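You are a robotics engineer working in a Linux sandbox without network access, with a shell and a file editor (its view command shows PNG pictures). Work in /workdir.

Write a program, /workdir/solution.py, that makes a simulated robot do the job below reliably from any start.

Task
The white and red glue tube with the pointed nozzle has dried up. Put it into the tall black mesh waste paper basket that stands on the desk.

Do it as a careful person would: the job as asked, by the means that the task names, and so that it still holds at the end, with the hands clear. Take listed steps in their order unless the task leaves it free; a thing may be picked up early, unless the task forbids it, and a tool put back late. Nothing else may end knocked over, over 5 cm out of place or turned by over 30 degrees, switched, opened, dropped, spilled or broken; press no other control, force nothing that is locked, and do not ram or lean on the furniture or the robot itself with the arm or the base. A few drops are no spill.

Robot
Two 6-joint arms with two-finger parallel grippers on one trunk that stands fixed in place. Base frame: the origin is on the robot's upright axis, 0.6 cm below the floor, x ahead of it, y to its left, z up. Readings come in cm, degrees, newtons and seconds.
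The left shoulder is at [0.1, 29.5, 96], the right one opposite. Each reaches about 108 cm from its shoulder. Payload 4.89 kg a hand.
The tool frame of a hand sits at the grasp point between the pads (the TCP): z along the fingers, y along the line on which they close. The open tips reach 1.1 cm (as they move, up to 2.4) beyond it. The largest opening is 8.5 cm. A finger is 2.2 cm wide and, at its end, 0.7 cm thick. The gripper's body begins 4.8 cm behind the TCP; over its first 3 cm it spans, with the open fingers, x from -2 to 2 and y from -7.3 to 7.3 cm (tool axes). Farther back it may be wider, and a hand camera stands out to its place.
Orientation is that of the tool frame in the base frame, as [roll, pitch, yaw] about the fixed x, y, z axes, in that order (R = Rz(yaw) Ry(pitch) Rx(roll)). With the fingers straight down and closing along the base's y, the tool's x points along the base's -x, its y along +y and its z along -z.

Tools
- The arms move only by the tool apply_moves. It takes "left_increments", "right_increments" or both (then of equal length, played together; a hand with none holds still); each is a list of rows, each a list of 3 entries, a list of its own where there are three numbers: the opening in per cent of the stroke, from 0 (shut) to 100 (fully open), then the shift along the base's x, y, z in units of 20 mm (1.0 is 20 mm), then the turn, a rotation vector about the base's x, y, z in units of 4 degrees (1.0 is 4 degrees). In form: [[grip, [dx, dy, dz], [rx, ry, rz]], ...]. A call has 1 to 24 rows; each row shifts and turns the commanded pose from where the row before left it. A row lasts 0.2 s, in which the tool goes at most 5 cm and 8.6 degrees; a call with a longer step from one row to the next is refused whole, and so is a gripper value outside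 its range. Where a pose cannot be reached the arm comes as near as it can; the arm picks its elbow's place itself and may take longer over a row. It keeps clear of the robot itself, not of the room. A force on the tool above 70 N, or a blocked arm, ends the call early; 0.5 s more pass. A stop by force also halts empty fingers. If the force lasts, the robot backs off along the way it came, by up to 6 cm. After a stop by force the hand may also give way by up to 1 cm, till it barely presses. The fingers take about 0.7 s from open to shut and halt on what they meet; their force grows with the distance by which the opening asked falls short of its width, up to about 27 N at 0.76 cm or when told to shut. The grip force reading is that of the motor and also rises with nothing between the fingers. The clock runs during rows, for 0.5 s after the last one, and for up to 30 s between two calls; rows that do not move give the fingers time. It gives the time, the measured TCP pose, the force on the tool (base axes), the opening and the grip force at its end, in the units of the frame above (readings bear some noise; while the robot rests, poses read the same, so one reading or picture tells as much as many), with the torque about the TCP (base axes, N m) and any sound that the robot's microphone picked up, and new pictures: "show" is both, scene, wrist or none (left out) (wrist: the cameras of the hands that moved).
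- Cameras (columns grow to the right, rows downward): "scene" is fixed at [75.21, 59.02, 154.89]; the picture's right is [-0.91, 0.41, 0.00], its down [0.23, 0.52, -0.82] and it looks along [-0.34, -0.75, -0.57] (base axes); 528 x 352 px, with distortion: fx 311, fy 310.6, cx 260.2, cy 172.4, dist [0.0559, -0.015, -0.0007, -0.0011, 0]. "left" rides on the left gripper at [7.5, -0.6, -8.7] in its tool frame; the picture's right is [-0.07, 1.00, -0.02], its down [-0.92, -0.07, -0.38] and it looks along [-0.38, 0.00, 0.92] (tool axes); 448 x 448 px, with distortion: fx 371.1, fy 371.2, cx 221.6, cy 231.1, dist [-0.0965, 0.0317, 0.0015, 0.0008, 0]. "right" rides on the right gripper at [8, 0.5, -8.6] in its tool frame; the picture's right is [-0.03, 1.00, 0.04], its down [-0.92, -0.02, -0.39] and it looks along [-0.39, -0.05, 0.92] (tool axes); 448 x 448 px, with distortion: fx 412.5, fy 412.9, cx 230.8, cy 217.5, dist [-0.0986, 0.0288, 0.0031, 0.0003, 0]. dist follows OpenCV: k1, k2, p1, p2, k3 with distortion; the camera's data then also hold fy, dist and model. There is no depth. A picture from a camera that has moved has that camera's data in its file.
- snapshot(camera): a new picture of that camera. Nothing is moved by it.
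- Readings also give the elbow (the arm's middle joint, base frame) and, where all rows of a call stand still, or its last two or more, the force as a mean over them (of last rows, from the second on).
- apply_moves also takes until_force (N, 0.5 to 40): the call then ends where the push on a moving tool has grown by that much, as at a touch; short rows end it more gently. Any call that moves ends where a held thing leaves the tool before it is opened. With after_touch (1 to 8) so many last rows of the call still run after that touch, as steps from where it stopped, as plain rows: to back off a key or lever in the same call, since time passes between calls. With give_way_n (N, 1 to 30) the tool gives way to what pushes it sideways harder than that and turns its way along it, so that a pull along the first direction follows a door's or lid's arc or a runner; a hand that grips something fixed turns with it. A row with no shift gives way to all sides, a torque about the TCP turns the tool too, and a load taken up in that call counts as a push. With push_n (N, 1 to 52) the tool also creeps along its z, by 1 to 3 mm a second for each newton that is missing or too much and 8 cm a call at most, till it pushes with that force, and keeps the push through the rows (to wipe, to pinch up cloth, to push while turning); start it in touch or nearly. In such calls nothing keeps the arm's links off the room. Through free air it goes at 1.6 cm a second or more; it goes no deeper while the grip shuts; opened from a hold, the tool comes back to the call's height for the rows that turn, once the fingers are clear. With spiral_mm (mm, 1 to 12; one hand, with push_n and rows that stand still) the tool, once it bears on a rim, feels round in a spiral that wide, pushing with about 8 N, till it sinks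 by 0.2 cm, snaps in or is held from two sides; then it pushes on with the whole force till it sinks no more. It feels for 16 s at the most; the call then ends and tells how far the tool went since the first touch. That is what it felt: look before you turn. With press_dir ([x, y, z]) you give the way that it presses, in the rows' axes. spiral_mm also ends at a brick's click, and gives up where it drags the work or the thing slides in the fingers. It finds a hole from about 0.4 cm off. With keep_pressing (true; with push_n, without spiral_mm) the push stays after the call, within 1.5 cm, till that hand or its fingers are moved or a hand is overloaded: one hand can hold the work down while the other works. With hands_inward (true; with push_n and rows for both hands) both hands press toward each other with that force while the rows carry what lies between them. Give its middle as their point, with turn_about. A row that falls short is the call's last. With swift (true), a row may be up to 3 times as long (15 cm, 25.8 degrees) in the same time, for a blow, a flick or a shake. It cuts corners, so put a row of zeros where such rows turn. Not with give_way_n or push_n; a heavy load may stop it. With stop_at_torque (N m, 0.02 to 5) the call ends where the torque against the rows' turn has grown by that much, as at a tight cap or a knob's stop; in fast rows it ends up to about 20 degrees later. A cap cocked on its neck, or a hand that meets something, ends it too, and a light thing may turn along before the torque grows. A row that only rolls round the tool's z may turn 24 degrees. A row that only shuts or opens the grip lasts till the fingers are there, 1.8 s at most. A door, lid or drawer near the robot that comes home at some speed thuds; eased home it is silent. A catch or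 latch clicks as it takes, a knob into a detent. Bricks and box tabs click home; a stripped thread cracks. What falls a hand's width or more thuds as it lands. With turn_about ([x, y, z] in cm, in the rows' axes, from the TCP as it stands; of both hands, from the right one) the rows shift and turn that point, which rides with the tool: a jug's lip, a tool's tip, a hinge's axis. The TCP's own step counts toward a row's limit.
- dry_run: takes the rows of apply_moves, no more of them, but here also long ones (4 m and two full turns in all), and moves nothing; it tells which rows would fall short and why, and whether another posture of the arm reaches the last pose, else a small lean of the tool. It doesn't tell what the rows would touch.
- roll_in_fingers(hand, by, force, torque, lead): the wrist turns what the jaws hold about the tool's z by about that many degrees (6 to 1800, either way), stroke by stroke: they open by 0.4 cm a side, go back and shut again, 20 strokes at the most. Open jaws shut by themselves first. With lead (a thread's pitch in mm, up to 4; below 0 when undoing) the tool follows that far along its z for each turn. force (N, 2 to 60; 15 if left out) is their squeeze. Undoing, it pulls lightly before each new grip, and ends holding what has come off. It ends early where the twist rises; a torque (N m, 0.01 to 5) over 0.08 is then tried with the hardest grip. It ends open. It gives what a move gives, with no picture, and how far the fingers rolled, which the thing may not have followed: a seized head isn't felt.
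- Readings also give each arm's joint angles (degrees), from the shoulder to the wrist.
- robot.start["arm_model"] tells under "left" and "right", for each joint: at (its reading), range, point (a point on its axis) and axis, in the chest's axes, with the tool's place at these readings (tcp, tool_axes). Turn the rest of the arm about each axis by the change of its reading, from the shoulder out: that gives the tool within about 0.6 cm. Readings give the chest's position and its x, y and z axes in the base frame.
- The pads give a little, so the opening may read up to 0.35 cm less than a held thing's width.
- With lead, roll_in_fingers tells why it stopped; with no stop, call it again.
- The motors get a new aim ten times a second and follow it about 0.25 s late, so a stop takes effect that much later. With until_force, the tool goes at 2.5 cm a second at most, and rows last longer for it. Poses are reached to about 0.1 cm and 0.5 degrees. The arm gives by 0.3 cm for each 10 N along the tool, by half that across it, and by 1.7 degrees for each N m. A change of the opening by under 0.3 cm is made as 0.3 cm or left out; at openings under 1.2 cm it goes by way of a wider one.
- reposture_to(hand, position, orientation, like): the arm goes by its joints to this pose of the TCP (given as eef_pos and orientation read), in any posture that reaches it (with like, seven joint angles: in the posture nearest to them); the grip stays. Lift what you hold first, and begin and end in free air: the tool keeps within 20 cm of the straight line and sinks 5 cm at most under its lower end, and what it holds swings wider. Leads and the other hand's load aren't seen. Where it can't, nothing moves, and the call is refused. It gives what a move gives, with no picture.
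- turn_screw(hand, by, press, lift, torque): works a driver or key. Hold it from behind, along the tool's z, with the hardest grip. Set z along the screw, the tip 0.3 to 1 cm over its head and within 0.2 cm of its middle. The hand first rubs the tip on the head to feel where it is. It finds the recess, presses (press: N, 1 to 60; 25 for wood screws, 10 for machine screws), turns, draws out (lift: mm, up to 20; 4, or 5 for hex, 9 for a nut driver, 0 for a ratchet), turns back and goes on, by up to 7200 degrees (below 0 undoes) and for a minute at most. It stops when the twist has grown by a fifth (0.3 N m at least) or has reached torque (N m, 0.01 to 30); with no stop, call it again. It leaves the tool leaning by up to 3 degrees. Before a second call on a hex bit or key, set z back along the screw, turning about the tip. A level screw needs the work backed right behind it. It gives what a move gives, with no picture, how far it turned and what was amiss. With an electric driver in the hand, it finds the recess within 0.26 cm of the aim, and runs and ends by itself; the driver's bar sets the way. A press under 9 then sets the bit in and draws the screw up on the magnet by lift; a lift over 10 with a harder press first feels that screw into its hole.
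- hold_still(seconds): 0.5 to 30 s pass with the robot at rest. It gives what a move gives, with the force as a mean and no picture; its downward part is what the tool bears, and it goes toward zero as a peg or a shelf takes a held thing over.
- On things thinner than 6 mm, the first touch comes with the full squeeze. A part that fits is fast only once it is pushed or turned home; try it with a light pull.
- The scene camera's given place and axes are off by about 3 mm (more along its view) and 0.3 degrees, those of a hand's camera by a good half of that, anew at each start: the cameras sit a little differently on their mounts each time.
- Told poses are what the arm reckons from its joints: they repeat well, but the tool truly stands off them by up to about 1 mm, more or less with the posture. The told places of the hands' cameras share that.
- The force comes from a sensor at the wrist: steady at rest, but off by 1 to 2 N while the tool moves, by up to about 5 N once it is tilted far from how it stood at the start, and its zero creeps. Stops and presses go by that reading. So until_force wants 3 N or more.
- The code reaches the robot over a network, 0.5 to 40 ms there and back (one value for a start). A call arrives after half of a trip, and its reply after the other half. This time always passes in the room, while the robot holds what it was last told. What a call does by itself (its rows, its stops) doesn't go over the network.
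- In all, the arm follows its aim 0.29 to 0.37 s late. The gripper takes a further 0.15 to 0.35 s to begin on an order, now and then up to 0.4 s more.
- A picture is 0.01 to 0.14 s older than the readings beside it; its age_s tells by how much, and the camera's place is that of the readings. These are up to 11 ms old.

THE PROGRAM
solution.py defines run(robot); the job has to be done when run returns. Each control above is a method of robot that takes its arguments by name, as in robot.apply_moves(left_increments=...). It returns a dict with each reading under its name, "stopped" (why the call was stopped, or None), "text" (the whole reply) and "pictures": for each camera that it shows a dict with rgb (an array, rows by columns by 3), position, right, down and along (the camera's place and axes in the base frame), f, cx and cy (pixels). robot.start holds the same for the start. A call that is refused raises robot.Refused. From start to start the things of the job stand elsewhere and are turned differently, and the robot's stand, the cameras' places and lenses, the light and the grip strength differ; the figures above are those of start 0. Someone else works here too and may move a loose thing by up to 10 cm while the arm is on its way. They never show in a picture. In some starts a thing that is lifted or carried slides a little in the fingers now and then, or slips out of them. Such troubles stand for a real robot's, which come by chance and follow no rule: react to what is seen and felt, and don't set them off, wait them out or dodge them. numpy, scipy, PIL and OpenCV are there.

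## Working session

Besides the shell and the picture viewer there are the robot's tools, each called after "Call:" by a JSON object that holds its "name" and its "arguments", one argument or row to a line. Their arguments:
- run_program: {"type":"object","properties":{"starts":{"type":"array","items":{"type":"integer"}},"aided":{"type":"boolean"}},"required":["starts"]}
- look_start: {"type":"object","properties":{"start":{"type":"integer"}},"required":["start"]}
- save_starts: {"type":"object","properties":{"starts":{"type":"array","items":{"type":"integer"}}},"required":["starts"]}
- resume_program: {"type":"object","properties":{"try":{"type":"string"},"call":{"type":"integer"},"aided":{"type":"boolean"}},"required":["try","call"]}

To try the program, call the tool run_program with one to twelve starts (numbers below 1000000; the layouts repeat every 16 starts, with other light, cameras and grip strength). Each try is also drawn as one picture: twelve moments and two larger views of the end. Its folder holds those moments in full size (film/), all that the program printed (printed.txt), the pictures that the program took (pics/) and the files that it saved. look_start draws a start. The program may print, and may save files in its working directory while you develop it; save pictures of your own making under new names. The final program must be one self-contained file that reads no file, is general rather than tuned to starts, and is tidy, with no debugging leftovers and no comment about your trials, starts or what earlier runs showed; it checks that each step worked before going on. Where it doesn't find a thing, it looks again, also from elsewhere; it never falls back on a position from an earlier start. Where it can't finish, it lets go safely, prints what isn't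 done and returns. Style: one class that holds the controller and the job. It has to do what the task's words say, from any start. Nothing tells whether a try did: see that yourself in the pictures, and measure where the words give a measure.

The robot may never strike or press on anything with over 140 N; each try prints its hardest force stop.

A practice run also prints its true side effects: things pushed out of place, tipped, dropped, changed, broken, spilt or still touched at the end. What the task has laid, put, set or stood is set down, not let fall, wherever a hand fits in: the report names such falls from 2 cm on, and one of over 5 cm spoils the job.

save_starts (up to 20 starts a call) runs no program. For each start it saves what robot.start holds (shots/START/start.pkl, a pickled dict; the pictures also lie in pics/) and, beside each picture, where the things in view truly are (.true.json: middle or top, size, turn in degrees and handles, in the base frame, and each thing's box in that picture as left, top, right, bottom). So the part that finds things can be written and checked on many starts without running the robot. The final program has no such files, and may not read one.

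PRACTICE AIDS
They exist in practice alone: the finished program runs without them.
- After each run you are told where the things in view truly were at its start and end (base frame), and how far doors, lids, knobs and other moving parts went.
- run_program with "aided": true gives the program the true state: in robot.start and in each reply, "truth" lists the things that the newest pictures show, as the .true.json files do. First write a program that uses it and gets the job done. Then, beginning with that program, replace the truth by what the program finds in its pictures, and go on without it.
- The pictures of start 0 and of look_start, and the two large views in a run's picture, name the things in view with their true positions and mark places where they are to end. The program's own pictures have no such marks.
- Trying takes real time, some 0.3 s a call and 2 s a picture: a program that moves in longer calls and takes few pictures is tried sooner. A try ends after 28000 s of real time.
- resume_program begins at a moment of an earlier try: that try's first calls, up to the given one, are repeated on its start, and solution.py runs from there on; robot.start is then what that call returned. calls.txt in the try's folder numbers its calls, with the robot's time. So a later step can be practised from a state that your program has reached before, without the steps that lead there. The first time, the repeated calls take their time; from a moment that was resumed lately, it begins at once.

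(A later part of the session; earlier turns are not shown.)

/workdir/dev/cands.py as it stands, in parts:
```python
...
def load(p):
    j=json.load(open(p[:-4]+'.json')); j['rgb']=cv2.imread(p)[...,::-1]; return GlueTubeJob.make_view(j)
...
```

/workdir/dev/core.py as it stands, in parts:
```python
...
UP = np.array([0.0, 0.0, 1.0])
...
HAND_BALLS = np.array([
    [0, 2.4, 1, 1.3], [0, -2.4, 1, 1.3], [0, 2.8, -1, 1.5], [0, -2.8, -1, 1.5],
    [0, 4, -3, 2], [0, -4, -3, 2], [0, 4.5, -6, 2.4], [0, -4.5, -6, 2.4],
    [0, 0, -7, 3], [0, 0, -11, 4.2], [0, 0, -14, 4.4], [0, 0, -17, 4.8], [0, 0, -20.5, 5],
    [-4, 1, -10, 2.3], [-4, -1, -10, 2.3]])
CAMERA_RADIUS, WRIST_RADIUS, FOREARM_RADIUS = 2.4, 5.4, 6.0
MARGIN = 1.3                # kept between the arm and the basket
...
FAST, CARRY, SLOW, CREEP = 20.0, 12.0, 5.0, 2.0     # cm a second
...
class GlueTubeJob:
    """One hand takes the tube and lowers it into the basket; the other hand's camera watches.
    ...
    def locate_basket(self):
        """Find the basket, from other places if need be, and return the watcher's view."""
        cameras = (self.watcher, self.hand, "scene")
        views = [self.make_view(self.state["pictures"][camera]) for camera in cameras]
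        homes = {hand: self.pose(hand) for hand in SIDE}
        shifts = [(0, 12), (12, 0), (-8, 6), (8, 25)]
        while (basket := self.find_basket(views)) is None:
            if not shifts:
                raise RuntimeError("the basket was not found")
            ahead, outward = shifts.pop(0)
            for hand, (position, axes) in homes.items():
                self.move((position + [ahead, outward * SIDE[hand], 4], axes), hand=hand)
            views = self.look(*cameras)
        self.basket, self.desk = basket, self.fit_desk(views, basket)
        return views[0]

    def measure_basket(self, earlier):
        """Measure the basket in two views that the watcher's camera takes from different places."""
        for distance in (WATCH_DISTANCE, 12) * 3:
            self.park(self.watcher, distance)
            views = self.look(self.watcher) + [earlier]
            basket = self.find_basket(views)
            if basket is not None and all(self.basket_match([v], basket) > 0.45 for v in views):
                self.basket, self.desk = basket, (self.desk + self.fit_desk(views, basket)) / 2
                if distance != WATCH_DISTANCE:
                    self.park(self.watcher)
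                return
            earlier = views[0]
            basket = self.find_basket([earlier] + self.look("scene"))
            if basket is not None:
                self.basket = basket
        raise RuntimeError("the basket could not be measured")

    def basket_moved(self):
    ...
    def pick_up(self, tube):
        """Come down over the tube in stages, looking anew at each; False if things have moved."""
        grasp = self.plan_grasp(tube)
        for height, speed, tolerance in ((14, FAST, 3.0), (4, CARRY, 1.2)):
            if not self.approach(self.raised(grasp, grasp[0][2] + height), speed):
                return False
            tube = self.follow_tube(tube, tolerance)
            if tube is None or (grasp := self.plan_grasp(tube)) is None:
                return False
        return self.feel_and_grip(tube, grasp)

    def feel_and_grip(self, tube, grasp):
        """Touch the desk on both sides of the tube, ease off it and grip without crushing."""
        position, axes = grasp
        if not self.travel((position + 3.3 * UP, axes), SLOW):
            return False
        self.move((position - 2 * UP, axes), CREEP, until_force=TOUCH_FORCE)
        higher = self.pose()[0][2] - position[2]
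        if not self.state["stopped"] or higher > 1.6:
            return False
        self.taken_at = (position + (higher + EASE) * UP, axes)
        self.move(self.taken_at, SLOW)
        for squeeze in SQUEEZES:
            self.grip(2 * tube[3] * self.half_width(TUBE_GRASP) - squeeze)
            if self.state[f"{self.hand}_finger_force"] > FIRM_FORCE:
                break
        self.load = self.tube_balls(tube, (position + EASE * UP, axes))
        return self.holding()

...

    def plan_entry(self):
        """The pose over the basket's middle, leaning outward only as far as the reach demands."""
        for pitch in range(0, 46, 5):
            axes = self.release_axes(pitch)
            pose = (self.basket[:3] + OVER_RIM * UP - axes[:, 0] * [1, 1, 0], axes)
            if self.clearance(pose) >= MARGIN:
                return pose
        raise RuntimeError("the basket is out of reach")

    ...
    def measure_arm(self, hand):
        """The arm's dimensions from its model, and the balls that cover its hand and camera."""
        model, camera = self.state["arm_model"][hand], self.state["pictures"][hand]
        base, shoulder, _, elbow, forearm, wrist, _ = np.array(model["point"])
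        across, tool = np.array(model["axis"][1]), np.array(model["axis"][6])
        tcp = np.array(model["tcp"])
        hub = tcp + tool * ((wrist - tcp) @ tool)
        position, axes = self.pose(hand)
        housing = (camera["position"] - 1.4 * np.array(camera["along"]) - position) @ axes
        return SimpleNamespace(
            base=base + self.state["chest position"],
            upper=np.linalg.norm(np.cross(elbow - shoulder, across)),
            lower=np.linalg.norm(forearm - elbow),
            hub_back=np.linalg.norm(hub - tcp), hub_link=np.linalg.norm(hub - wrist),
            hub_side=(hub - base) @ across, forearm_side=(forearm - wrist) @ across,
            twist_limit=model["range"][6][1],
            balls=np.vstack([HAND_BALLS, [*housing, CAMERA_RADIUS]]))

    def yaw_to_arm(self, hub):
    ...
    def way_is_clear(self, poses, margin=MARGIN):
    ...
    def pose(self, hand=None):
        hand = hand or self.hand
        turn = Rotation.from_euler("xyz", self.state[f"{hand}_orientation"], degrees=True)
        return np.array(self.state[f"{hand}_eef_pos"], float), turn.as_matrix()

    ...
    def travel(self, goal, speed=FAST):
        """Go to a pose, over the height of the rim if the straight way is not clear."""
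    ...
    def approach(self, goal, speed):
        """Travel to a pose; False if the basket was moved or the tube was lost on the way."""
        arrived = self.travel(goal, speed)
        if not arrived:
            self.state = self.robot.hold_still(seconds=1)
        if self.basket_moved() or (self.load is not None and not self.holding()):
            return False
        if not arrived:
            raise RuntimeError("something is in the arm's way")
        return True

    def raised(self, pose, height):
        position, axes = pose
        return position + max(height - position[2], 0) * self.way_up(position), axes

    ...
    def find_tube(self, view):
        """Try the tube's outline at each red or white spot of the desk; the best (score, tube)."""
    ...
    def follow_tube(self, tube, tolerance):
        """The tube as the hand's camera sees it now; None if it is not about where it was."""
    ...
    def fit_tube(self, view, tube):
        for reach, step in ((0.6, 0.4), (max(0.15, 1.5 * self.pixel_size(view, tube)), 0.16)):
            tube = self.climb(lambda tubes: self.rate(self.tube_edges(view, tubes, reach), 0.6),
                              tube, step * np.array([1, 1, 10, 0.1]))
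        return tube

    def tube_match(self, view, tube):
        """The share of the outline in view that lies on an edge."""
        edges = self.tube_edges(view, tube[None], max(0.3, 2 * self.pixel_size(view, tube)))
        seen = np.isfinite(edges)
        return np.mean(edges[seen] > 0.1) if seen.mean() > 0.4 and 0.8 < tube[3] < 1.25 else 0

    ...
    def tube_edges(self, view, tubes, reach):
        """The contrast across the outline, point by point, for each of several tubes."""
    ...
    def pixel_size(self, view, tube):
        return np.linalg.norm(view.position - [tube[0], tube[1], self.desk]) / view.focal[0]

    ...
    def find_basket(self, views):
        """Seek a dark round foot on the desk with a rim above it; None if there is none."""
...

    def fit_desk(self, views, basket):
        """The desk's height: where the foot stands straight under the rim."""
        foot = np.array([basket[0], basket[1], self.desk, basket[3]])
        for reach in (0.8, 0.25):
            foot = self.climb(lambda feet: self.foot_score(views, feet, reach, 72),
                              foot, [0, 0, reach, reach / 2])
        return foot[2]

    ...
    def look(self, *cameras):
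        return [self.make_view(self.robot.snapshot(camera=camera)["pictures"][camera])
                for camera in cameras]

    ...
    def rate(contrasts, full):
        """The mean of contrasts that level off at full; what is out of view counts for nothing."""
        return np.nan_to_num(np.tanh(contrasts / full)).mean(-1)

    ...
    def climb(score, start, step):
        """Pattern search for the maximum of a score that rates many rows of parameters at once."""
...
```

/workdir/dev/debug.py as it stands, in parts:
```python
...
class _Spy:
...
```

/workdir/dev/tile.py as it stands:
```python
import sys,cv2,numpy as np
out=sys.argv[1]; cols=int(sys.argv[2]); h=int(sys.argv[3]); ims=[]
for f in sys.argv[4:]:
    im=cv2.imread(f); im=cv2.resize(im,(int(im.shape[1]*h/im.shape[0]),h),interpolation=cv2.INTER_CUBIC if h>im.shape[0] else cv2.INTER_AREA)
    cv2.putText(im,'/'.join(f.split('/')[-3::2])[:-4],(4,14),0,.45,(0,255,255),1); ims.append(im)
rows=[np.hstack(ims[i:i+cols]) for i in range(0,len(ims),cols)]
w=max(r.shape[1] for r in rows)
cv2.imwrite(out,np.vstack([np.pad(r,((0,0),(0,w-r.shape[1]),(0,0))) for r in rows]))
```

```bash
cd /workdir && python - <<'E'
s=open('dev/core.py').read()
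def rep(a,b):
    global s
    assert s.count(a)==1,a
    s=s.replace(a,b)
rep("""        self.basket, self.desk = basket, self.fit_desk(views, basket)
        return views[0]
""","""        self.basket = basket
        return views[0]
""")
rep('''"""Measure the basket in two views that the watcher's camera takes from different places."""''',
    '''"""Measure the basket from two places of the watcher, and the desk's height at its foot."""''')
rep("""                self.basket, self.desk = basket, (self.desk + self.fit_desk(views, basket)) / 2
""","""                self.basket = basket
                self.desk = self.fit_desk(views[:1] + self.look(self.hand, "scene"))
""")
rep("""    def fit_desk(self, views, basket):""","""    def fit_desk(self, views):""")
rep("""        foot = np.array([basket[0], basket[1], self.desk, basket[3]])
""","""        x, y, _, radius = self.basket
        foot = np.array([x, y, self.desk, radius])
""")
rep("((14, FAST, 3.0), (4, CARRY, 1.2))","((14, FAST, 3.0), (5, CARRY, 1.2))")
rep("position + 3.3 * UP","position + 4 * UP")
rep("""        if not self.state["stopped"] or higher > 1.6:
            return False
""","""        if abs(higher) > 1.5:
            self.desk += higher / 2     # by half, as a finger may have met the tube instead
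            return False
""")
rep('''        """Travel to a pose; False if the basket was moved or the tube was lost on the way."""
        arrived = self.travel(goal, speed)
        if not arrived:
''','''        """Travel to a pose; False if the basket was moved or the tube slipped on the way."""
        arrived = self.travel(goal, speed)
        blocked = not arrived and "left the tool" not in str(self.state["stopped"])
        if not arrived:
''')
rep("""        if not arrived:
            raise RuntimeError("something is in the arm's way")
        return True
""","""        if blocked:
            raise RuntimeError("something is in the arm's way")
        return arrived
""")
open('dev/core.py','w').write(s)
E
awk 'length>100' dev/core.py
cat > dev/desktest.py <<'E'

# test only: falsify the desk's height
def run(robot):
    j = GlueTubeJob(_Spy(robot)); real = j.measure_basket
    def measure(v):
        real(v); lay = int(np.argmin(np.linalg.norm(LAYOUT - j.basket[:2], axis=1)))
        print('desk', j.desk, 'falsified by', CASES.get(lay, 0)); j.desk += CASES.get(lay, 0)
    j.measure_basket = measure
    j.run(); print('desk', j.desk)
LAYOUT = np.array([[49.9,-14.2],[51.3,-9.5],[47,-10.1],[51.8,-19.7],[56.5,-10.6],[52.1,-16.5],[51.9,-5.9],[49.1,-5.5],[54.4,-11],[54.1,-23.1],[54.2,-14.7],[52.4,-16],[52.1,-22.3],[49.2,-12.8],[51,-24],[54.1,-24.8]])
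CASES = {1: -2.7, 3: 3, 10: -2.5, 7: 2.5}
E
cat dev/core.py dev/debug.py dev/desktest.py > solution.py
```

```text
(no output)
```

Call:
{"name": "run_program", "arguments": {
  "starts": [440,401,403,410,407],
  "aided": true
}}

```text
start 440: the program ran to its end; ended at 50 s after 28 calls; force stops 0; side effects: none; picture: runs/026_start440/film.png
truly, at the start (base frame, cm): glue tube middle [53.0, 15.9, 77.4], turned -123.0 degrees; waste paper basket middle [54.4, -11.0, 91.8], turned 8.0 degrees
truly, at the end (base frame, cm): glue tube middle [52.2, -9.3, 77.8], turned 24.0 degrees; waste paper basket middle [54.4, -11.0, 91.8], turned 8.0 degrees; pink braided ring middle [63.8, 14.8, 77.0]; red test button middle [68.1, 35.3, 78.6], slid to -0.0 (shut 0.0, open 0.2); white charging lead middle [76.6, 9.7, 77.4]
truly, parts that move: red test button slides from 0 (shut) to 2 (open) mm: -0 at the start, -0 to -0 on the way, -0 at the end; pad minus key slides from 0 (shut) to 2 (open) mm: -0 at the start, -0 to -0 on the way, -0 at the end; pad star key slides from 0 (shut) to 2 (open) mm: -0 at the start, -0 to -0 on the way, -0 at the end; pad plus key slides from 0 (shut) to 2 (open) mm: -0 at the start, -0 to -0 on the way, -0 at the end; pad 9 key slides from 0 (shut) to 2 (open) mm: -0 at the start, -0 to -0 on the way, -0 at the end; pad slash key slides from 0 (shut) to 2 (open) mm: -0 at the start, -0 to -0 on the way, -0 at the end; pad 6 key slides from 0 (shut) to 2 (open) mm: -0 at the start, -0 to -0 on the way, -0 at the end; pad 8 key slides from 0 (shut) to 2 (open) mm: -0 at the start, -0 to -0 on the way, -0 at the end
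desk 77.1 falsified by 0
tube [ 53.19  15.7  327.2    0.96]
release ([51.09 -8.73 88.45] R[175.  14. -58.]) gap 6.4
tube [ 52.33  -9.2  114.5    0.95]
Done: the glue tube lies in the waste paper basket.
desk 77.1

start 401: the program ran to its end; ended at 58 s after 40 calls; force stops 0; side effects: none; picture: runs/026_start401/film.png
truly, at the start (base frame, cm): glue tube middle [50.4, 18.2, 76.3], turned 122.0 degrees; waste paper basket middle [51.3, -9.5, 89.8], turned 178.0 degrees
truly, at the end (base frame, cm): glue tube middle [48.8, -11.2, 76.7], turned -118.0 degrees; waste paper basket middle [51.3, -9.5, 89.8], turned 178.0 degrees; pink braided ring middle [71.2, 7.9, 75.9]
truly, parts that move: red test button slides from 0 (shut) to 2 (open) mm: -0 at the start, -0 to -0 on the way, -0 at the end; pad minus key slides from 0 (shut) to 2 (open) mm: -0 at the start, -0 to -0 on the way, -0 at the end; pad star key slides from 0 (shut) to 2 (open) mm: -0 at the start, -0 to -0 on the way, -0 at the end; pad plus key slides from 0 (shut) to 2 (open) mm: -0 at the start, -0 to -0 on the way, -0 at the end; pad 9 key slides from 0 (shut) to 2 (open) mm: -0 at the start, -0 to -0 on the way, -0 at the end; pad slash key slides from 0 (shut) to 2 (open) mm: -0 at the start, -0 to -0 on the way, -0 at the end; Pause key slides from 0 (shut) to 2 (open) mm: -0 at the start, -0 to -0 on the way, -0 at the end; Scr key slides from 0 (shut) to 2 (open) mm: -0 at the start, -0 to -0 on the way, -0 at the end
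desk 75.4875 falsified by -2.7
tube [ 51.28  17.9  212.     0.99]
FAILED pick_up 14.9
tube [ 50.62  18.07 212.1    0.98]
release ([50.37 -8.7  85.9 ] R[180. -20. 143.]) gap 5.9
tube [ 48.63 -11.45 152.4    0.98]
Done: the glue tube lies in the waste paper basket.
desk 74.23875

start 403: the program ran to its end; ended at 76 s after 50 calls; force stops 0; side effects: none; picture: runs/026_start403/film.png
truly, at the start (base frame, cm): glue tube middle [58.2, 16.3, 77.2], turned 145.0 degrees; waste paper basket middle [51.8, -19.7, 91.5], turned -27.0 degrees
truly, at the end (base frame, cm): glue tube middle [49.1, -17.4, 77.6], turned 47.0 degrees; waste paper basket middle [51.8, -19.7, 91.5], turned -27.0 degrees; pink braided ring middle [73.3, 4.8, 76.7]
truly, parts that move: red test button slides from 0 (shut) to 2 (open) mm: -0 at the start, -0 to -0 on the way, -0 at the end; pad minus key slides from 0 (shut) to 2 (open) mm: -0 at the start, -0 to -0 on the way, -0 at the end; pad star key slides from 0 (shut) to 2 (open) mm: -0 at the start, -0 to -0 on the way, -0 at the end; pad plus key slides from 0 (shut) to 2 (open) mm: -0 at the start, -0 to -0 on the way, -0 at the end; pad 9 key slides from 0 (shut) to 2 (open) mm: -0 at the start, -0 to -0 on the way, -0 at the end; pad slash key slides from 0 (shut) to 2 (open) mm: -0 at the start, -0 to -0 on the way, -0 at the end; pad 6 key slides from 0 (shut) to 2 (open) mm: -0 at the start, -0 to -0 on the way, -0 at the end; pad 8 key slides from 0 (shut) to 2 (open) mm: -0 at the start, -0 to -0 on the way, -0 at the end
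desk 76.175 falsified by 3
tube [ 57.07  15.87 234.9    0.93]
FAILED pick_up 17.4
tube [ 58.07  15.84 234.7    0.94]
FAILED pick_up 30.6
tube [ 58.23  16.03 234.7    0.96]
release ([ 49.75 -17.63  88.15] R[180. -25. 137.]) gap 4.8
tube [ 49.43 -17.73 136.4    0.96]
Done: the glue tube lies in the waste paper basket.
desk 77.38624999999999

start 410: the program ran to its end; ended at 60 s after 39 calls; force stops 0; side effects: none; picture: runs/026_start410/film.png
truly, at the start (base frame, cm): glue tube middle [42.6, 11.7, 76.6], turned 2.0 degrees; waste paper basket middle [54.2, -14.7, 90.1], turned -99.0 degrees
truly, at the end (base frame, cm): glue tube middle [54.1, -13.3, 77.0], turned 49.0 degrees; waste paper basket middle [54.2, -14.7, 90.1], turned -99.0 degrees; pink braided ring middle [72.4, 12.1, 76.1]
truly, parts that move: red test button slides from 0 (shut) to 2 (open) mm: -0 at the start, -0 to -0 on the way, -0 at the end; pad minus key slides from 0 (shut) to 2 (open) mm: -0 at the start, -0 to -0 on the way, -0 at the end; Pause key slides from 0 (shut) to 2 (open) mm: -0 at the start, -0 to -0 on the way, -0 at the end; Scr key slides from 0 (shut) to 2 (open) mm: -0 at the start, -0 to -0 on the way, -0 at the end; Prt key slides from 0 (shut) to 2 (open) mm: -0 at the start, -0 to -0 on the way, -0 at the end; F12 key slides from 0 (shut) to 2 (open) mm: -0 at the start, -0 to -0 on the way, -0 at the end; pad slash key slides from 0 (shut) to 2 (open) mm: -0 at the start, -0 to -0 on the way, -0 at the end; pad star key slides from 0 (shut) to 2 (open) mm: -0 at the start, -0 to -0 on the way, -0 at the end
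desk 76.05 falsified by -2.5
tube [43.52 11.42 92.2   1.11]
FAILED pick_up 15.8
tube [42.41 11.39 92.1   1.09]
release ([ 53.55 -13.83  86.  ] R[180. -20. 141.]) gap 5.3
tube [ 54.21 -13.77 139.8    1.09]
Done: the glue tube lies in the waste paper basket.
desk 74.695

start 407: the program ran to its end; ended at 79 s after 50 calls; force stops 0; side effects: none; picture: runs/026_start407/film.png
truly, at the start (base frame, cm): glue tube middle [41.5, 22.9, 77.2], turned -128.0 degrees; waste paper basket middle [49.1, -5.5, 90.2], turned 164.0 degrees
truly, at the end (base frame, cm): glue tube middle [47.2, -4.5, 77.6], turned 81.0 degrees; waste paper basket middle [49.1, -5.5, 90.2], turned 164.0 degrees; pink braided ring middle [65.8, 15.9, 76.8]
truly, parts that move: red test button slides from 0 (shut) to 2 (open) mm: -0 at the start, -0 to -0 on the way, -0 at the end; pad minus key slides from 0 (shut) to 2 (open) mm: -0 at the start, -0 to -0 on the way, -0 at the end; pad star key slides from 0 (shut) to 2 (open) mm: -0 at the start, -0 to -0 on the way, -0 at the end; pad plus key slides from 0 (shut) to 2 (open) mm: -0 at the start, -0 to -0 on the way, -0 at the end; Pause key slides from 0 (shut) to 2 (open) mm: -0 at the start, -0 to -0 on the way, -0 at the end; Scr key slides from 0 (shut) to 2 (open) mm: -0 at the start, -0 to -0 on the way, -0 at the end; pad slash key slides from 0 (shut) to 2 (open) mm: -0 at the start, -0 to -0 on the way, -0 at the end; Num key slides from 0 (shut) to 2 (open) mm: -0 at the start, -0 to -0 on the way, -0 at the end
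desk 76.8625 falsified by 2.5
tube [ 41.36  23.37 322.1    0.96]
FAILED pick_up 17.1
tube [ 41.32  23.21 322.1    0.96]
FAILED pick_up 30.5
tube [ 41.44  23.07 322.1    0.98]
release ([45.71 -3.27 85.95] R[-175.   14.  -15.]) gap 3.5
tube [ 47.34  -4.63 170.6    0.99]
Done: the glue tube lies in the waste paper basket.
desk 77.453125
```

```bash
cd /workdir && for r in runs/019_* runs/02[0156]_*; do echo "$(grep -B1 '^basket_moved' $r/log.txt | grep basket_match | awk '{print $2}' | sort | head -1) $r"; done | sort | head -5; grep -c "BASKET MOVED" runs/019_*/printed.txt runs/02[0156]_*/printed.txt | grep -v ":0"; cp dev/core.py solution.py && python -c "import solution" && grep -n -i "start\b\|trial\|debug\|open(" solution.py | grep -v "start, \|start)\|(start\|start =\|start]" | head
```

```text
0.59 runs/021_start73121
0.61 runs/019_start219
0.61 runs/020_start301
0.62 runs/020_start315
0.66 runs/021_start15538
59:        self.state = robot.start
404:        """Go straight to a pose with a soft start and end; True if the hand got there."""
```

Call:
{"name": "run_program", "arguments": {
  "starts": [1600,1601,1602,1603,1604,1605,1606,1607,1608,1609,1610,1611]
}}

```text
start 1600: the program ran to its end; ended at 53 s after 30 calls; force stops 0; side effects: none; picture: runs/027_start1600/film.png
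truly, at the start (base frame, cm): glue tube middle [52.8, 14.1, 77.3], turned -143.0 degrees; waste paper basket middle [49.9, -14.2, 92.0], turned -31.0 degrees
truly, at the end (base frame, cm): glue tube middle [48.0, -12.2, 77.8], turned 73.0 degrees; waste paper basket middle [49.9, -14.2, 92.0], turned -31.0 degrees
truly, parts that move: red test button slides from 0 (shut) to 2 (open) mm: -0 at the start, -0 to -0 on the way, -0 at the end; pad minus key slides from 0 (shut) to 2 (open) mm: -0 at the start, -0 to -0 on the way, -0 at the end; pad star key slides from 0 (shut) to 2 (open) mm: -0 at the start, -0 to -0 on the way, -0 at the end; pad plus key slides from 0 (shut) to 2 (open) mm: -0 at the start, -0 to -0 on the way, -0 at the end; pad 9 key slides from 0 (shut) to 2 (open) mm: -0 at the start, -0 to -0 on the way, -0 at the end; pad slash key slides from 0 (shut) to 2 (open) mm: -0 at the start, -0 to -0 on the way, -0 at the end; pad 6 key slides from 0 (shut) to 2 (open) mm: -0 at the start, -0 to -0 on the way, -0 at the end; Pause key slides from 0 (shut) to 2 (open) mm: -0 at the start, -0 to -0 on the way, -0 at the end
Done: the glue tube lies in the waste paper basket.

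start 1601: the program ran to its end; ended at 47 s after 29 calls; force stops 0; side effects: none; picture: runs/027_start1601/film.png
truly, at the start (base frame, cm): glue tube middle [50.4, 18.2, 76.3], turned 122.0 degrees; waste paper basket middle [51.3, -9.5, 89.8], turned 178.0 degrees
truly, at the end (base frame, cm): glue tube middle [50.2, -8.8, 76.7], turned 50.0 degrees; waste paper basket middle [51.3, -9.5, 89.8], turned 178.0 degrees; pink braided ring middle [71.2, 7.9, 75.9]
truly, parts that move: red test button slides from 0 (shut) to 2 (open) mm: -0 at the start, -0 to -0 on the way, -0 at the end; pad minus key slides from 0 (shut) to 2 (open) mm: -0 at the start, -0 to -0 on the way, -0 at the end; pad star key slides from 0 (shut) to 2 (open) mm: -0 at the start, -0 to -0 on the way, -0 at the end; pad plus key slides from 0 (shut) to 2 (open) mm: -0 at the start, -0 to -0 on the way, -0 at the end; pad 9 key slides from 0 (shut) to 2 (open) mm: -0 at the start, -0 to -0 on the way, -0 at the end; Pause key slides from 0 (shut) to 2 (open) mm: -0 at the start, -0 to -0 on the way, -0 at the end; pad slash key slides from 0 (shut) to 2 (open) mm: -0 at the start, -0 to -0 on the way, -0 at the end; Scr key slides from 0 (shut) to 2 (open) mm: -0 at the start, -0 to -0 on the way, -0 at the end
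Done: the glue tube lies in the waste paper basket.

start 1602: the program ran to its end; ended at 47 s after 29 calls; force stops 0; side effects: none; picture: runs/027_start1602/film.png
truly, at the start (base frame, cm): glue tube middle [45.2, 16.5, 75.9], turned 9.0 degrees; waste paper basket middle [47.0, -10.1, 89.4], turned 109.0 degrees
truly, at the end (base frame, cm): glue tube middle [45.4, -10.6, 76.3], turned 63.0 degrees; waste paper basket middle [47.0, -10.1, 89.4], turned 109.0 degrees; pink braided ring middle [65.8, 13.0, 75.4]
truly, parts that move: red test button slides from 0 (shut) to 2 (open) mm: -0 at the start, -0 to -0 on the way, -0 at the end; pad minus key slides from 0 (shut) to 2 (open) mm: -0 at the start, -0 to -0 on the way, -0 at the end; pad star key slides from 0 (shut) to 2 (open) mm: -0 at the start, -0 to -0 on the way, -0 at the end; pad plus key slides from 0 (shut) to 2 (open) mm: -0 at the start, -0 to -0 on the way, -0 at the end; pad 9 key slides from 0 (shut) to 2 (open) mm: -0 at the start, -0 to -0 on the way, -0 at the end; pad slash key slides from 0 (shut) to 2 (open) mm: -0 at the start, -0 to -0 on the way, -0 at the end; pad 6 key slides from 0 (shut) to 2 (open) mm: -0 at the start, -0 to -0 on the way, -0 at the end; pad 8 key slides from 0 (shut) to 2 (open) mm: -0 at the start, -0 to -0 on the way, -0 at the end
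Done: the glue tube lies in the waste paper basket.

start 1603: the program ran to its end; ended at 48 s after 29 calls; force stops 0; side effects: none; picture: runs/027_start1603/film.png
truly, at the start (base frame, cm): glue tube middle [58.2, 16.3, 77.2], turned 145.0 degrees; waste paper basket middle [51.8, -19.7, 91.5], turned -27.0 degrees
truly, at the end (base frame, cm): glue tube middle [49.8, -21.4, 77.6], turned -132.0 degrees; waste paper basket middle [51.8, -19.7, 91.5], turned -27.0 degrees; pink braided ring middle [73.3, 4.8, 76.7]
truly, parts that move: red test button slides from 0 (shut) to 2 (open) mm: -0 at the start, -0 to -0 on the way, -0 at the end; pad minus key slides from 0 (shut) to 2 (open) mm: -0 at the start, -0 to -0 on the way, -0 at the end; pad star key slides from 0 (shut) to 2 (open) mm: -0 at the start, -0 to -0 on the way, -0 at the end; pad plus key slides from 0 (shut) to 2 (open) mm: -0 at the start, -0 to -0 on the way, -0 at the end; pad 9 key slides from 0 (shut) to 2 (open) mm: -0 at the start, -0 to -0 on the way, -0 at the end; pad slash key slides from 0 (shut) to 2 (open) mm: -0 at the start, -0 to -0 on the way, -0 at the end; pad 6 key slides from 0 (shut) to 2 (open) mm: -0 at the start, -0 to -0 on the way, -0 at the end; pad 8 key slides from 0 (shut) to 2 (open) mm: -0 at the start, -0 to -0 on the way, -0 at the end
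Done: the glue tube lies in the waste paper basket.

start 1604: the program ran to its end; ended at 50 s after 30 calls; force stops 0; side effects: none; picture: runs/027_start1604/film.png
truly, at the start (base frame, cm): glue tube middle [51.9, 24.2, 76.1], turned 33.0 degrees; waste paper basket middle [56.5, -10.6, 90.7], turned 177.0 degrees
truly, at the end (base frame, cm): glue tube middle [57.7, -10.8, 76.5], turned -117.0 degrees; waste paper basket middle [56.5, -10.6, 90.7], turned 177.0 degrees; pink braided ring middle [71.5, 10.9, 75.6]
truly, parts that move: red test button slides from 0 (shut) to 2 (open) mm: -0 at the start, -0 to -0 on the way, -0 at the end; Pause key slides from 0 (shut) to 2 (open) mm: -0 at the start, -0 to -0 on the way, -0 at the end; Scr key slides from 0 (shut) to 2 (open) mm: -0 at the start, -0 to -0 on the way, -0 at the end; pad minus key slides from 0 (shut) to 2 (open) mm: -0 at the start, -0 to -0 on the way, -0 at the end; pad star key slides from 0 (shut) to 2 (open) mm: -0 at the start, -0 to -0 on the way, -0 at the end; pad slash key slides from 0 (shut) to 2 (open) mm: -0 at the start, -0 to -0 on the way, -0 at the end; Num key slides from 0 (shut) to 2 (open) mm: -0 at the start, -0 to -0 on the way, -0 at the end; Prt key slides from 0 (shut) to 2 (open) mm: -0 at the start, -0 to -0 on the way, -0 at the end
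Done: the glue tube lies in the waste paper basket.

start 1605: the program ran to its end; ended at 47 s after 29 calls; force stops 0; side effects: none; picture: runs/027_start1605/film.png
truly, at the start (base frame, cm): glue tube middle [39.6, 13.3, 77.6], turned 19.0 degrees; waste paper basket middle [52.1, -16.5, 90.9], turned -77.0 degrees
truly, at the end (base frame, cm): glue tube middle [50.3, -13.7, 77.9], turned -121.0 degrees; waste paper basket middle [52.1, -16.4, 90.9], turned -77.0 degrees; pink braided ring middle [67.5, 2.9, 77.2]
truly, parts that move: red test button slides from 0 (shut) to 2 (open) mm: -0 at the start, -0 to -0 on the way, -0 at the end; Pause key slides from 0 (shut) to 2 (open) mm: -0 at the start, -0 to -0 on the way, -0 at the end; pad minus key slides from 0 (shut) to 2 (open) mm: -0 at the start, -0 to -0 on the way, -0 at the end; pad star key slides from 0 (shut) to 2 (open) mm: -0 at the start, -0 to -0 on the way, -0 at the end; pad slash key slides from 0 (shut) to 2 (open) mm: -0 at the start, -0 to -0 on the way, -0 at the end; Scr key slides from 0 (shut) to 2 (open) mm: -0 at the start, -0 to -0 on the way, -0 at the end; Num key slides from 0 (shut) to 2 (open) mm: -0 at the start, -0 to -0 on the way, -0 at the end; Prt key slides from 0 (shut) to 2 (open) mm: -0 at the start, -0 to -0 on the way, -0 at the end
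Done: the glue tube lies in the waste paper basket.

start 1606: the program ran to its end; ended at 47 s after 29 calls; force stops 0; side effects: none; picture: runs/027_start1606/film.png
truly, at the start (base frame, cm): glue tube middle [54.0, 27.2, 75.7], turned 178.0 degrees; waste paper basket middle [51.9, -5.9, 89.0], turned -88.0 degrees
truly, at the end (base frame, cm): glue tube middle [51.4, -1.2, 76.1], turned -128.0 degrees; waste paper basket middle [51.8, -5.9, 89.0], turned -88.0 degrees; pink braided ring middle [68.3, 10.2, 75.3]; boom lamp plug middle [70.2, 46.3, 80.5], turned 91.0 degrees
truly, parts that move: red test button slides from 0 (shut) to 2 (open) mm: -0 at the start, -0 to -0 on the way, -0 at the end; board holder jaw slides from 0 (shut) to 26 (open) mm: -0 at the start, -0 to -0 on the way, -0 at the end; pad minus key slides from 0 (shut) to 2 (open) mm: -0 at the start, -0 to -0 on the way, -0 at the end; pad plus key slides from 0 (shut) to 2 (open) mm: -0 at the start, -0 to -0 on the way, -0 at the end; pad star key slides from 0 (shut) to 2 (open) mm: -0 at the start, -0 to -0 on the way, -0 at the end; Pause key slides from 0 (shut) to 2 (open) mm: -0 at the start, -0 to -0 on the way, -0 at the end; pad slash key slides from 0 (shut) to 2 (open) mm: -0 at the start, -0 to -0 on the way, -0 at the end; Num key slides from 0 (shut) to 2 (open) mm: -0 at the start, -0 to -0 on the way, -0 at the end
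Done: the glue tube lies in the waste paper basket.

start 1607: the program ran to its end; ended at 48 s after 56 calls; force stops 0; side effects: none; picture: runs/027_start1607/film.png
truly, at the start (base frame, cm): glue tube middle [41.5, 22.9, 77.2], turned -128.0 degrees; waste paper basket middle [49.1, -5.5, 90.2], turned 164.0 degrees
truly, at the end (base frame, cm): glue tube middle [41.5, 22.9, 77.2], turned -128.0 degrees; waste paper basket middle [49.1, -5.5, 90.2], turned 164.0 degrees; pink braided ring middle [65.8, 15.9, 76.8]; boom lamp plug middle [64.4, 52.0, 82.0], turned 96.0 degrees; battery tester middle [74.7, 33.8, 77.7], turned 92.0 degrees
truly, parts that move: red test button slides from 0 (shut) to 2 (open) mm: -0 at the start, -0 to -0 on the way, -0 at the end; pad minus key slides from 0 (shut) to 2 (open) mm: -0 at the start, -0 to -0 on the way, -0 at the end
Not done: the glue tube is not known to be in the basket (it could not be brought there).

start 1608: the program ran to its end; ended at 54 s after 29 calls; force stops 0; side effects: none; picture: runs/027_start1608/film.png
truly, at the start (base frame, cm): glue tube middle [53.0, 15.9, 77.4], turned -123.0 degrees; waste paper basket middle [54.4, -11.0, 91.8], turned 8.0 degrees
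truly, at the end (base frame, cm): glue tube middle [53.0, -9.3, 77.8], turned 27.0 degrees; waste paper basket middle [54.4, -11.0, 91.8], turned 8.0 degrees; pink braided ring middle [63.8, 14.8, 77.0]; red test button middle [68.1, 35.3, 78.6], slid to -0.0 (shut 0.0, open 0.2); white charging lead middle [76.6, 9.7, 77.4]
truly, parts that move: red test button slides from 0 (shut) to 2 (open) mm: -0 at the start, -0 to -0 on the way, -0 at the end; pad minus key slides from 0 (shut) to 2 (open) mm: -0 at the start, -0 to -0 on the way, -0 at the end; pad star key slides from 0 (shut) to 2 (open) mm: -0 at the start, -0 to -0 on the way, -0 at the end; pad plus key slides from 0 (shut) to 2 (open) mm: -0 at the start, -0 to -0 on the way, -0 at the end; pad 9 key slides from 0 (shut) to 2 (open) mm: -0 at the start, -0 to -0 on the way, -0 at the end; pad slash key slides from 0 (shut) to 2 (open) mm: -0 at the start, -0 to -0 on the way, -0 at the end; pad 6 key slides from 0 (shut) to 2 (open) mm: -0 at the start, -0 to -0 on the way, -0 at the end; pad 8 key slides from 0 (shut) to 2 (open) mm: -0 at the start, -0 to -0 on the way, -0 at the end
Done: the glue tube lies in the waste paper basket.

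start 1609: the program ran to its end; ended at 48 s after 30 calls; force stops 0; side effects: none; picture: runs/027_start1609/film.png
truly, at the start (base frame, cm): glue tube middle [61.0, 10.8, 77.1], turned 5.0 degrees; waste paper basket middle [54.1, -23.1, 91.1], turned 68.0 degrees
truly, at the end (base frame, cm): glue tube middle [54.1, -21.9, 77.5], turned 40.0 degrees; waste paper basket middle [54.1, -23.1, 91.1], turned 68.0 degrees; pink braided ring middle [72.1, 6.2, 76.6]
truly, parts that move: red test button slides from 0 (shut) to 2 (open) mm: -0 at the start, -0 to -0 on the way, -0 at the end; pad minus key slides from 0 (shut) to 2 (open) mm: -0 at the start, -0 to -0 on the way, -0 at the end; pad star key slides from 0 (shut) to 2 (open) mm: -0 at the start, -0 to -0 on the way, -0 at the end; pad plus key slides from 0 (shut) to 2 (open) mm: -0 at the start, -0 to -0 on the way, -0 at the end; pad 9 key slides from 0 (shut) to 2 (open) mm: -0 at the start, -0 to -0 on the way, -0 at the end; pad slash key slides from 0 (shut) to 2 (open) mm: -0 at the start, -0 to -0 on the way, -0 at the end; pad 6 key slides from 0 (shut) to 2 (open) mm: -0 at the start, -0 to -0 on the way, -0 at the end; pad Enter key slides from 0 (shut) to 2 (open) mm: -0 at the start, -0 to -0 on the way, -0 at the end
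Done: the glue tube lies in the waste paper basket.

start 1610: the program ran to its end; ended at 47 s after 29 calls; force stops 0; side effects: none; picture: runs/027_start1610/film.png
truly, at the start (base frame, cm): glue tube middle [42.6, 11.7, 76.6], turned 2.0 degrees; waste paper basket middle [54.2, -14.7, 90.1], turned -99.0 degrees
truly, at the end (base frame, cm): glue tube middle [53.7, -14.5, 77.0], turned 46.0 degrees; waste paper basket middle [54.2, -14.7, 90.1], turned -99.0 degrees; pink braided ring middle [72.4, 12.1, 76.1]
truly, parts that move: red test button slides from 0 (shut) to 2 (open) mm: -0 at the start, -0 to -0 on the way, -0 at the end; pad minus key slides from 0 (shut) to 2 (open) mm: -0 at the start, -0 to -0 on the way, -0 at the end; Pause key slides from 0 (shut) to 2 (open) mm: -0 at the start, -0 to -0 on the way, -0 at the end; Scr key slides from 0 (shut) to 2 (open) mm: -0 at the start, -0 to -0 on the way, -0 at the end; Prt key slides from 0 (shut) to 2 (open) mm: -0 at the start, -0 to -0 on the way, -0 at the end; F12 key slides from 0 (shut) to 2 (open) mm: -0 at the start, -0 to -0 on the way, -0 at the end; pad slash key slides from 0 (shut) to 2 (open) mm: -0 at the start, -0 to -0 on the way, -0 at the end; Num key slides from 0 (shut) to 2 (open) mm: -0 at the start, -0 to -0 on the way, -0 at the end
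Done: the glue tube lies in the waste paper basket.

start 1611: the program ran to its end; ended at 50 s after 29 calls; force stops 0; side effects: none; picture: runs/027_start1611/film.png
truly, at the start (base frame, cm): glue tube middle [50.5, 6.7, 77.7], turned -96.0 degrees; waste paper basket middle [52.4, -16.0, 91.8], turned -91.0 degrees
truly, at the end (base frame, cm): glue tube middle [49.9, -16.3, 78.1], turned 39.0 degrees; waste paper basket middle [52.4, -16.0, 91.8], turned -91.0 degrees; pink braided ring middle [70.5, 1.3, 77.2]
truly, parts that move: red test button slides from 0 (shut) to 2 (open) mm: -0 at the start, -0 to -0 on the way, -0 at the end; pad minus key slides from 0 (shut) to 2 (open) mm: -0 at the start, -0 to -0 on the way, -0 at the end; pad star key slides from 0 (shut) to 2 (open) mm: -0 at the start, -0 to -0 on the way, -0 at the end; pad plus key slides from 0 (shut) to 2 (open) mm: -0 at the start, -0 to -0 on the way, -0 at the end; pad 9 key slides from 0 (shut) to 2 (open) mm: -0 at the start, -0 to -0 on the way, -0 at the end; pad slash key slides from 0 (shut) to 2 (open) mm: -0 at the start, -0 to -0 on the way, -0 at the end; pad 6 key slides from 0 (shut) to 2 (open) mm: -0 at the start, -0 to -0 on the way, -0 at the end; pad 8 key slides from 0 (shut) to 2 (open) mm: -0 at the start, -0 to -0 on the way, -0 at the end
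Done: the glue tube lies in the waste paper basket.
```

```bash
cd /workdir && head -24 runs/027_start1607/calls.txt | cut -c1-140; ls runs/027_start1607/pics/*.png | xargs -n1 basename | tr '\n' ' '; python dev/tile.py /tmp/d.png 5 330 $(ls runs/027_start1607/pics/*left.png | sed -n 3,7p)
```

```text
1 4.0 s apply_moves
2 4.0 s snapshot
3 4.5 s snapshot
4 4.5 s snapshot
5 4.5 s snapshot
6 4.8 s snapshot
7 6.9 s apply_moves
8 9.9 s apply_moves
9 9.9 s snapshot
10 10.0 s snapshot
11 12.4 s apply_moves
12 12.4 s snapshot
13 12.7 s snapshot
14 14.7 s apply_moves
15 14.8 s snapshot
16 14.8 s snapshot
17 17.2 s apply_moves
18 17.2 s snapshot
19 17.5 s snapshot
20 19.6 s apply_moves
21 19.6 s snapshot
22 19.6 s snapshot
23 22.1 s apply_moves
24 22.1 s snapshot
000_left.png 000_right.png 000_scene.png 002_right.png 003_left.png 004_scene.png 005_left.png 006_scene.png 010_right.png 011_left.png 013_left.png 014_scene.png 016_right.png 017_left.png 019_left.png 020_scene.png 022_right.png 023_left.png 025_left.png 026_scene.png 028_right.png 029_left.png 031_left.png 032_scene.png 034_right.png 035_left.png 037_left.png 038_scene.png 040_right.png 041_left.png 043_left.png 044_scene.png 046_right.png 047_left.png 049_left.png 050_scene.png 052_right.png 053_left.png 055_left.png 056_scene.png 
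```

View /tmp/d.png

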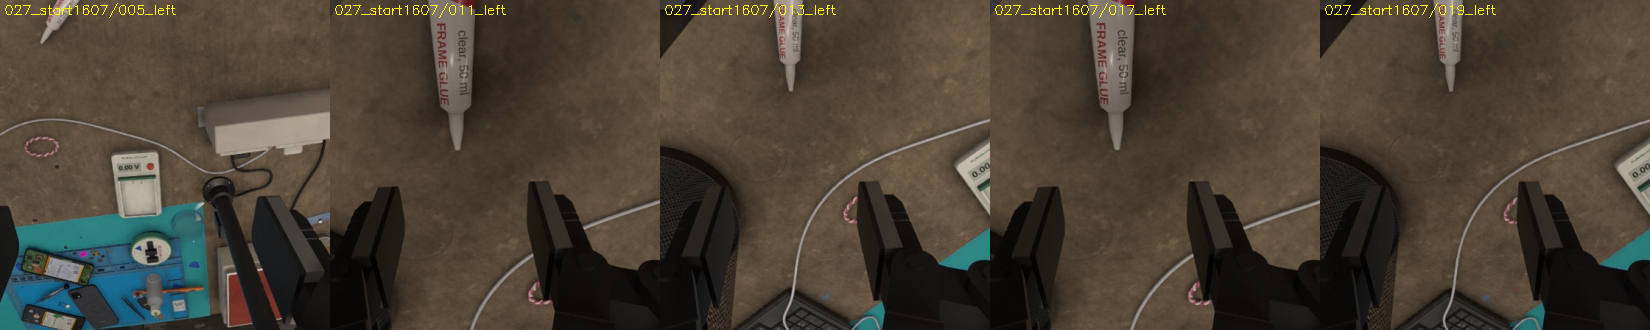

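```bash
cd /workdir && cat > dev/tf.py <<'E'
from cands import *
np.set_printoptions(precision=2,suppress=True,linewidth=200)
r='runs/027_start1607/pics/'
j=GlueTubeJob(SimpleNamespace(start=d0)); j.basket=j.find_basket([load(r+'002_right.png'),load(r+'000_right.png')]); j.desk=j.fit_desk([load(r+k+'.png') for k in ('002_right','003_left','004_scene')]); print(j.basket,j.desk)
sc,t=j.find_tube(load(r+'006_scene.png')); print(sc,t)
v=load(r+'011_left.png'); f=j.fit_tube(v,t); print(f,j.tube_match(v,f),j.find_tube(v))
print(j.tube_edges(v,f[None],.3))
# spread of the hand camera's mount
A=[]
for p in glob.glob('shots/*/start.pkl'):
    d=pickle.load(open(p,'rb')); k=GlueTubeJob(SimpleNamespace(start=d)); pos,R=k.pose('left'); c=d['pictures']['left']
    a=np.array(c['along'])@R; A.append([*((c['position']-pos)@R),np.degrees(np.arctan2(-a[0],a[2])),np.degrees(np.arcsin(a[1])),c['f'],np.degrees(np.arctan2(-a[0],a[2])-np.arctan(c['cy']/c['f']))])
print(np.percentile(A,[0,10,50,90,100],axis=0))
E
python dev/tf.py
```

```text
[ 49.    -5.3  104.5   12.28] 76.625
0.9721599278792283 [ 42.54  23.07 322.5    1.01]
[ 42.28  22.47 320.1    0.83] 0.7571428571428571 (0, array([ 42.89,  22.03, 320.3 ,   0.75]))
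[[ 0.25  0.62  0.63  0.68  0.68  0.72  0.7   0.7   0.72  0.72  0.79  0.81  0.81  0.77  0.86  0.89  0.86  0.71  0.81  0.73  0.7  -0.06  0.59  0.75  0.71  0.7   0.69  0.7   0.67  0.64  0.01  0.01
   0.02  0.45  0.15 -0.21 -0.14 -0.27 -0.07 -0.05 -0.09  0.02  0.15  0.04  0.04 -0.05  0.11  0.26  0.14  0.21  0.57  0.49  0.6   0.63  0.65  0.62  0.61  0.65  0.63  0.63 -0.    0.   -0.01  0.29
   0.52  1.07  1.05  0.59  0.59  0.59]]
[[  7.27  -0.61  -8.55  20.41  -4.   362.2   -9.62]
 [  7.52  -0.47  -8.45  21.63  -3.15 381.9   -7.97]
 [  7.85  -0.    -8.16  25.09  -0.17 409.2   -3.11]
 [  8.29   0.46  -7.86  29.45   3.3  446.7    0.63]
 [  8.5    0.62  -7.82  30.53   4.05 475.2    5.71]]
```

```bash
cd /workdir && cat > dev/tf2.py <<'E'
from cands import *
np.set_printoptions(precision=2,suppress=True,linewidth=200)
class New(GlueTubeJob):
    def fit_tube(self, view, tube):
        for reach, step in ((0.6, 0.4), (max(0.15, 1.5 * self.pixel_size(view, tube)), 0.16)):
            seen = np.isfinite(self.tube_edges(view, tube[None], reach))
            tube = self.climb(lambda tubes: self.rate(seen * self.tube_edges(view, tubes, reach), 0.6), tube, step * np.array([1, 1, 10, 0.1]))
        return tube
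def work(r):
    s=int(r.split('start')[1]); rng=np.random.default_rng(s); out=[]
    T={t['name']:t for c in ('scene','left','right') for t in json.load(open(f'shots/{s%16}/pics/000_{c}.true.json'))['things']}
    g=T['glue tube']; t0=np.array(g['centre'][:2]+[g['yaw']+90,g['size'][1]/12.5]); desk=T['waste paper basket']['foot_top_z'][0]
    if os.path.exists(r+'/log.txt'): t0[:3]=[float(x) for x in re.findall(r'follow_tube -> \[(.*?)\]',open(r+'/log.txt').read())[0].split()][:3]
    P=[p for p in sorted(glob.glob(r+'/pics/*left.png')) if load(p).position[2]<desk+27][:2]
    for k,p in enumerate(P):
        v=load(p); hi=v.position[2]>desk+20
        for _ in range(8):
            dz=rng.uniform(-.8,.8); t=t0+rng.uniform(-1,1,4)*([1.2,1.2,3,.05] if hi else [.35,.35,1,.04]); row=[]
            for C in (GlueTubeJob,New):
                j=C(SimpleNamespace(start=d0)); j.desk=desk+dz; j.look=lambda *a:[v]; f=j.follow_tube(t,3 if hi else 1.2)
                row+=[9,9] if f is None else [np.linalg.norm(f[:2]-t0[:2]),abs(f[3]-t0[3])]
            out.append((p,hi,row))
    return out
if __name__=='__main__':
    rs=[r for r in sorted(glob.glob('runs/*')) if int(r[5:8]) in (10,19,20,21,27,28,29,30)]
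    with Pool(2) as P: R=sum(P.map(work,rs),[])
    import collections
    for hi in (True,False):
        E=np.array([r[2] for r in R if r[1]==hi]); print(hi,len(E),'none',(E==9).sum(0)[::2],'off>0.8',((E>.8)&(E<9)).sum(0)[::2],'size>0.1',((E>.1)&(E<9)).sum(0)[1::2],np.median(E,0))
    print(collections.Counter(r[0] for r in R if r[2][2]>.8))
E
python dev/tf2.py
```

```text
True 456 none [16  5] off>0.8 [2 3] size>0.1 [0 0] [0.17 0.02 0.17 0.02]
False 440 none [2 0] off>0.8 [4 4] size>0.1 [1 1] [0.26 0.03 0.25 0.03]
Counter({'runs/019_start215/pics/008_left.png': 2, 'runs/027_start1607/pics/011_left.png': 2, 'runs/027_start1607/pics/017_left.png': 2, 'runs/027_start1609/pics/013_left.png': 2, 'runs/010_start113/pics/008_left.png': 1, 'runs/019_start212/pics/012_left.png': 1, 'runs/020_start302/pics/008_left.png': 1, 'runs/027_start1604/pics/013_left.png': 1})
```

```bash
cd /workdir && python - <<'E'
s=open('dev/core.py').read()
def rep(a,b):
    global s
    assert s.count(a)==1,a
    s=s.replace(a,b)
rep("if not self.approach(self.raised(grasp, grasp[0][2] + height), speed):","if not self.approach(self.plan_look(tube, grasp, height), speed):")
rep('''    def plan_entry(self):
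''','''    def plan_look(self, tube, grasp, height):
        """A pose that high over the grasp, shifted so that the hand's camera faces the tube."""
        arm = self.arms[self.hand]
        position, axes = above = self.raised(grasp, grasp[0][2] + height)
        eye, sight = position + axes @ arm.eye, axes @ arm.sight
        faced = eye + sight * (self.desk - eye[2]) / sight[2]
        lengthwise = axes[:, 0] * [1, 1, 0]
        aimed = (position + lengthwise * ((tube[:2] - faced[:2]) @ lengthwise[:2]), axes)
        return aimed if self.way_is_clear([above, aimed], 3 * MARGIN) else above

    def plan_entry(self):
''')
rep("""        housing = (camera["position"] - 1.4 * np.array(camera["along"]) - position) @ axes
""","""        eye, sight = (camera["position"] - position) @ axes, camera["along"] @ axes
""")
rep("""            twist_limit=model["range"][6][1],
            balls=np.vstack([HAND_BALLS, [*housing, CAMERA_RADIUS]]))
""","""            twist_limit=model["range"][6][1], eye=eye, sight=sight,
            balls=np.vstack([HAND_BALLS, [*(eye - 1.4 * sight), CAMERA_RADIUS]]))
""")
rep('''    def fit_tube(self, view, tube):
        for reach, step in ((0.6, 0.4), (max(0.15, 1.5 * self.pixel_size(view, tube)), 0.16)):
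            tube = self.climb(lambda tubes: self.rate(self.tube_edges(view, tubes, reach), 0.6),
                              tube, step * np.array([1, 1, 10, 0.1]))
''','''    def fit_tube(self, view, tube):
        """Draw the part of the outline that is in view onto the edges near it."""
        for reach, step in ((0.6, 0.4), (max(0.15, 1.5 * self.pixel_size(view, tube)), 0.16)):
            in_view = np.isfinite(self.tube_edges(view, tube[None], reach))
            tube = self.climb(
                lambda tubes: self.rate(in_view * self.tube_edges(view, tubes, reach), 0.6),
                tube, step * np.array([1, 1, 10, 0.1]))
''')
open('dev/core.py','w').write(s)
E
awk 'length>100' dev/core.py; cat dev/core.py dev/debug.py > solution.py
python - <<'E'
import sys; sys.path.insert(0,'/workdir/dev')
from cands import *
A=[]
for p in glob.glob('shots/*/start.pkl'):
    d=pickle.load(open(p,'rb')); k=GlueTubeJob(SimpleNamespace(start=d)); row=[int(p.split('/')[1])]
    for h in ('left','right'):
        c=d['pictures'][h]; a=k.arms[h].sight; t=np.degrees(np.arctan2(-a[0],a[2]))
        row+=[t-np.degrees(np.arctan(c['cy']/c['f'])),t,abs(np.degrees(np.arcsin(a[1]))),c['rgb'].mean()]
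    A.append(row+[d['pictures']['scene']['rgb'].mean()])
A=np.array(A)
for i,n in enumerate(['Ltop','Ltilt','Lyaw','Lbright','Rtop','Rtilt','Ryaw','Rbright','Sbright'],1):
    o=np.argsort(A[:,i]); print(n,[(int(A[k,0]),round(float(A[k,i]),1)) for k in list(o[:2])+list(o[-3:])])
E
```

```text
Ltop [(434, -9.6), (437, -9.3), (14, 3.5), (458, 3.6), (420, 5.7)]
Ltilt [(58, 20.4), (18, 20.6), (62, 30.2), (445, 30.4), (433, 30.5)]
Lyaw [(16, 0.0), (68, 0.1), (405, 4.0), (59, 4.0), (447, 4.1)]
Lbright [(2, 63.6), (451, 63.9), (459, 114.5), (28, 115.9), (446, 126.3)]
Rtop [(434, -9.5), (420, -9.4), (25, 3.2), (456, 3.6), (437, 4.1)]
Rtilt [(420, 20.4), (421, 20.5), (441, 30.2), (449, 30.3), (65, 30.4)]
Ryaw [(439, 0.1), (50, 0.1), (40, 3.8), (45, 3.9), (458, 4.0)]
Rbright [(430, 58.2), (36, 61.4), (62, 102.8), (432, 103.7), (25, 106.7)]
Sbright [(7, 63.7), (453, 66.8), (401, 105.0), (67, 105.2), (446, 112.3)]
```

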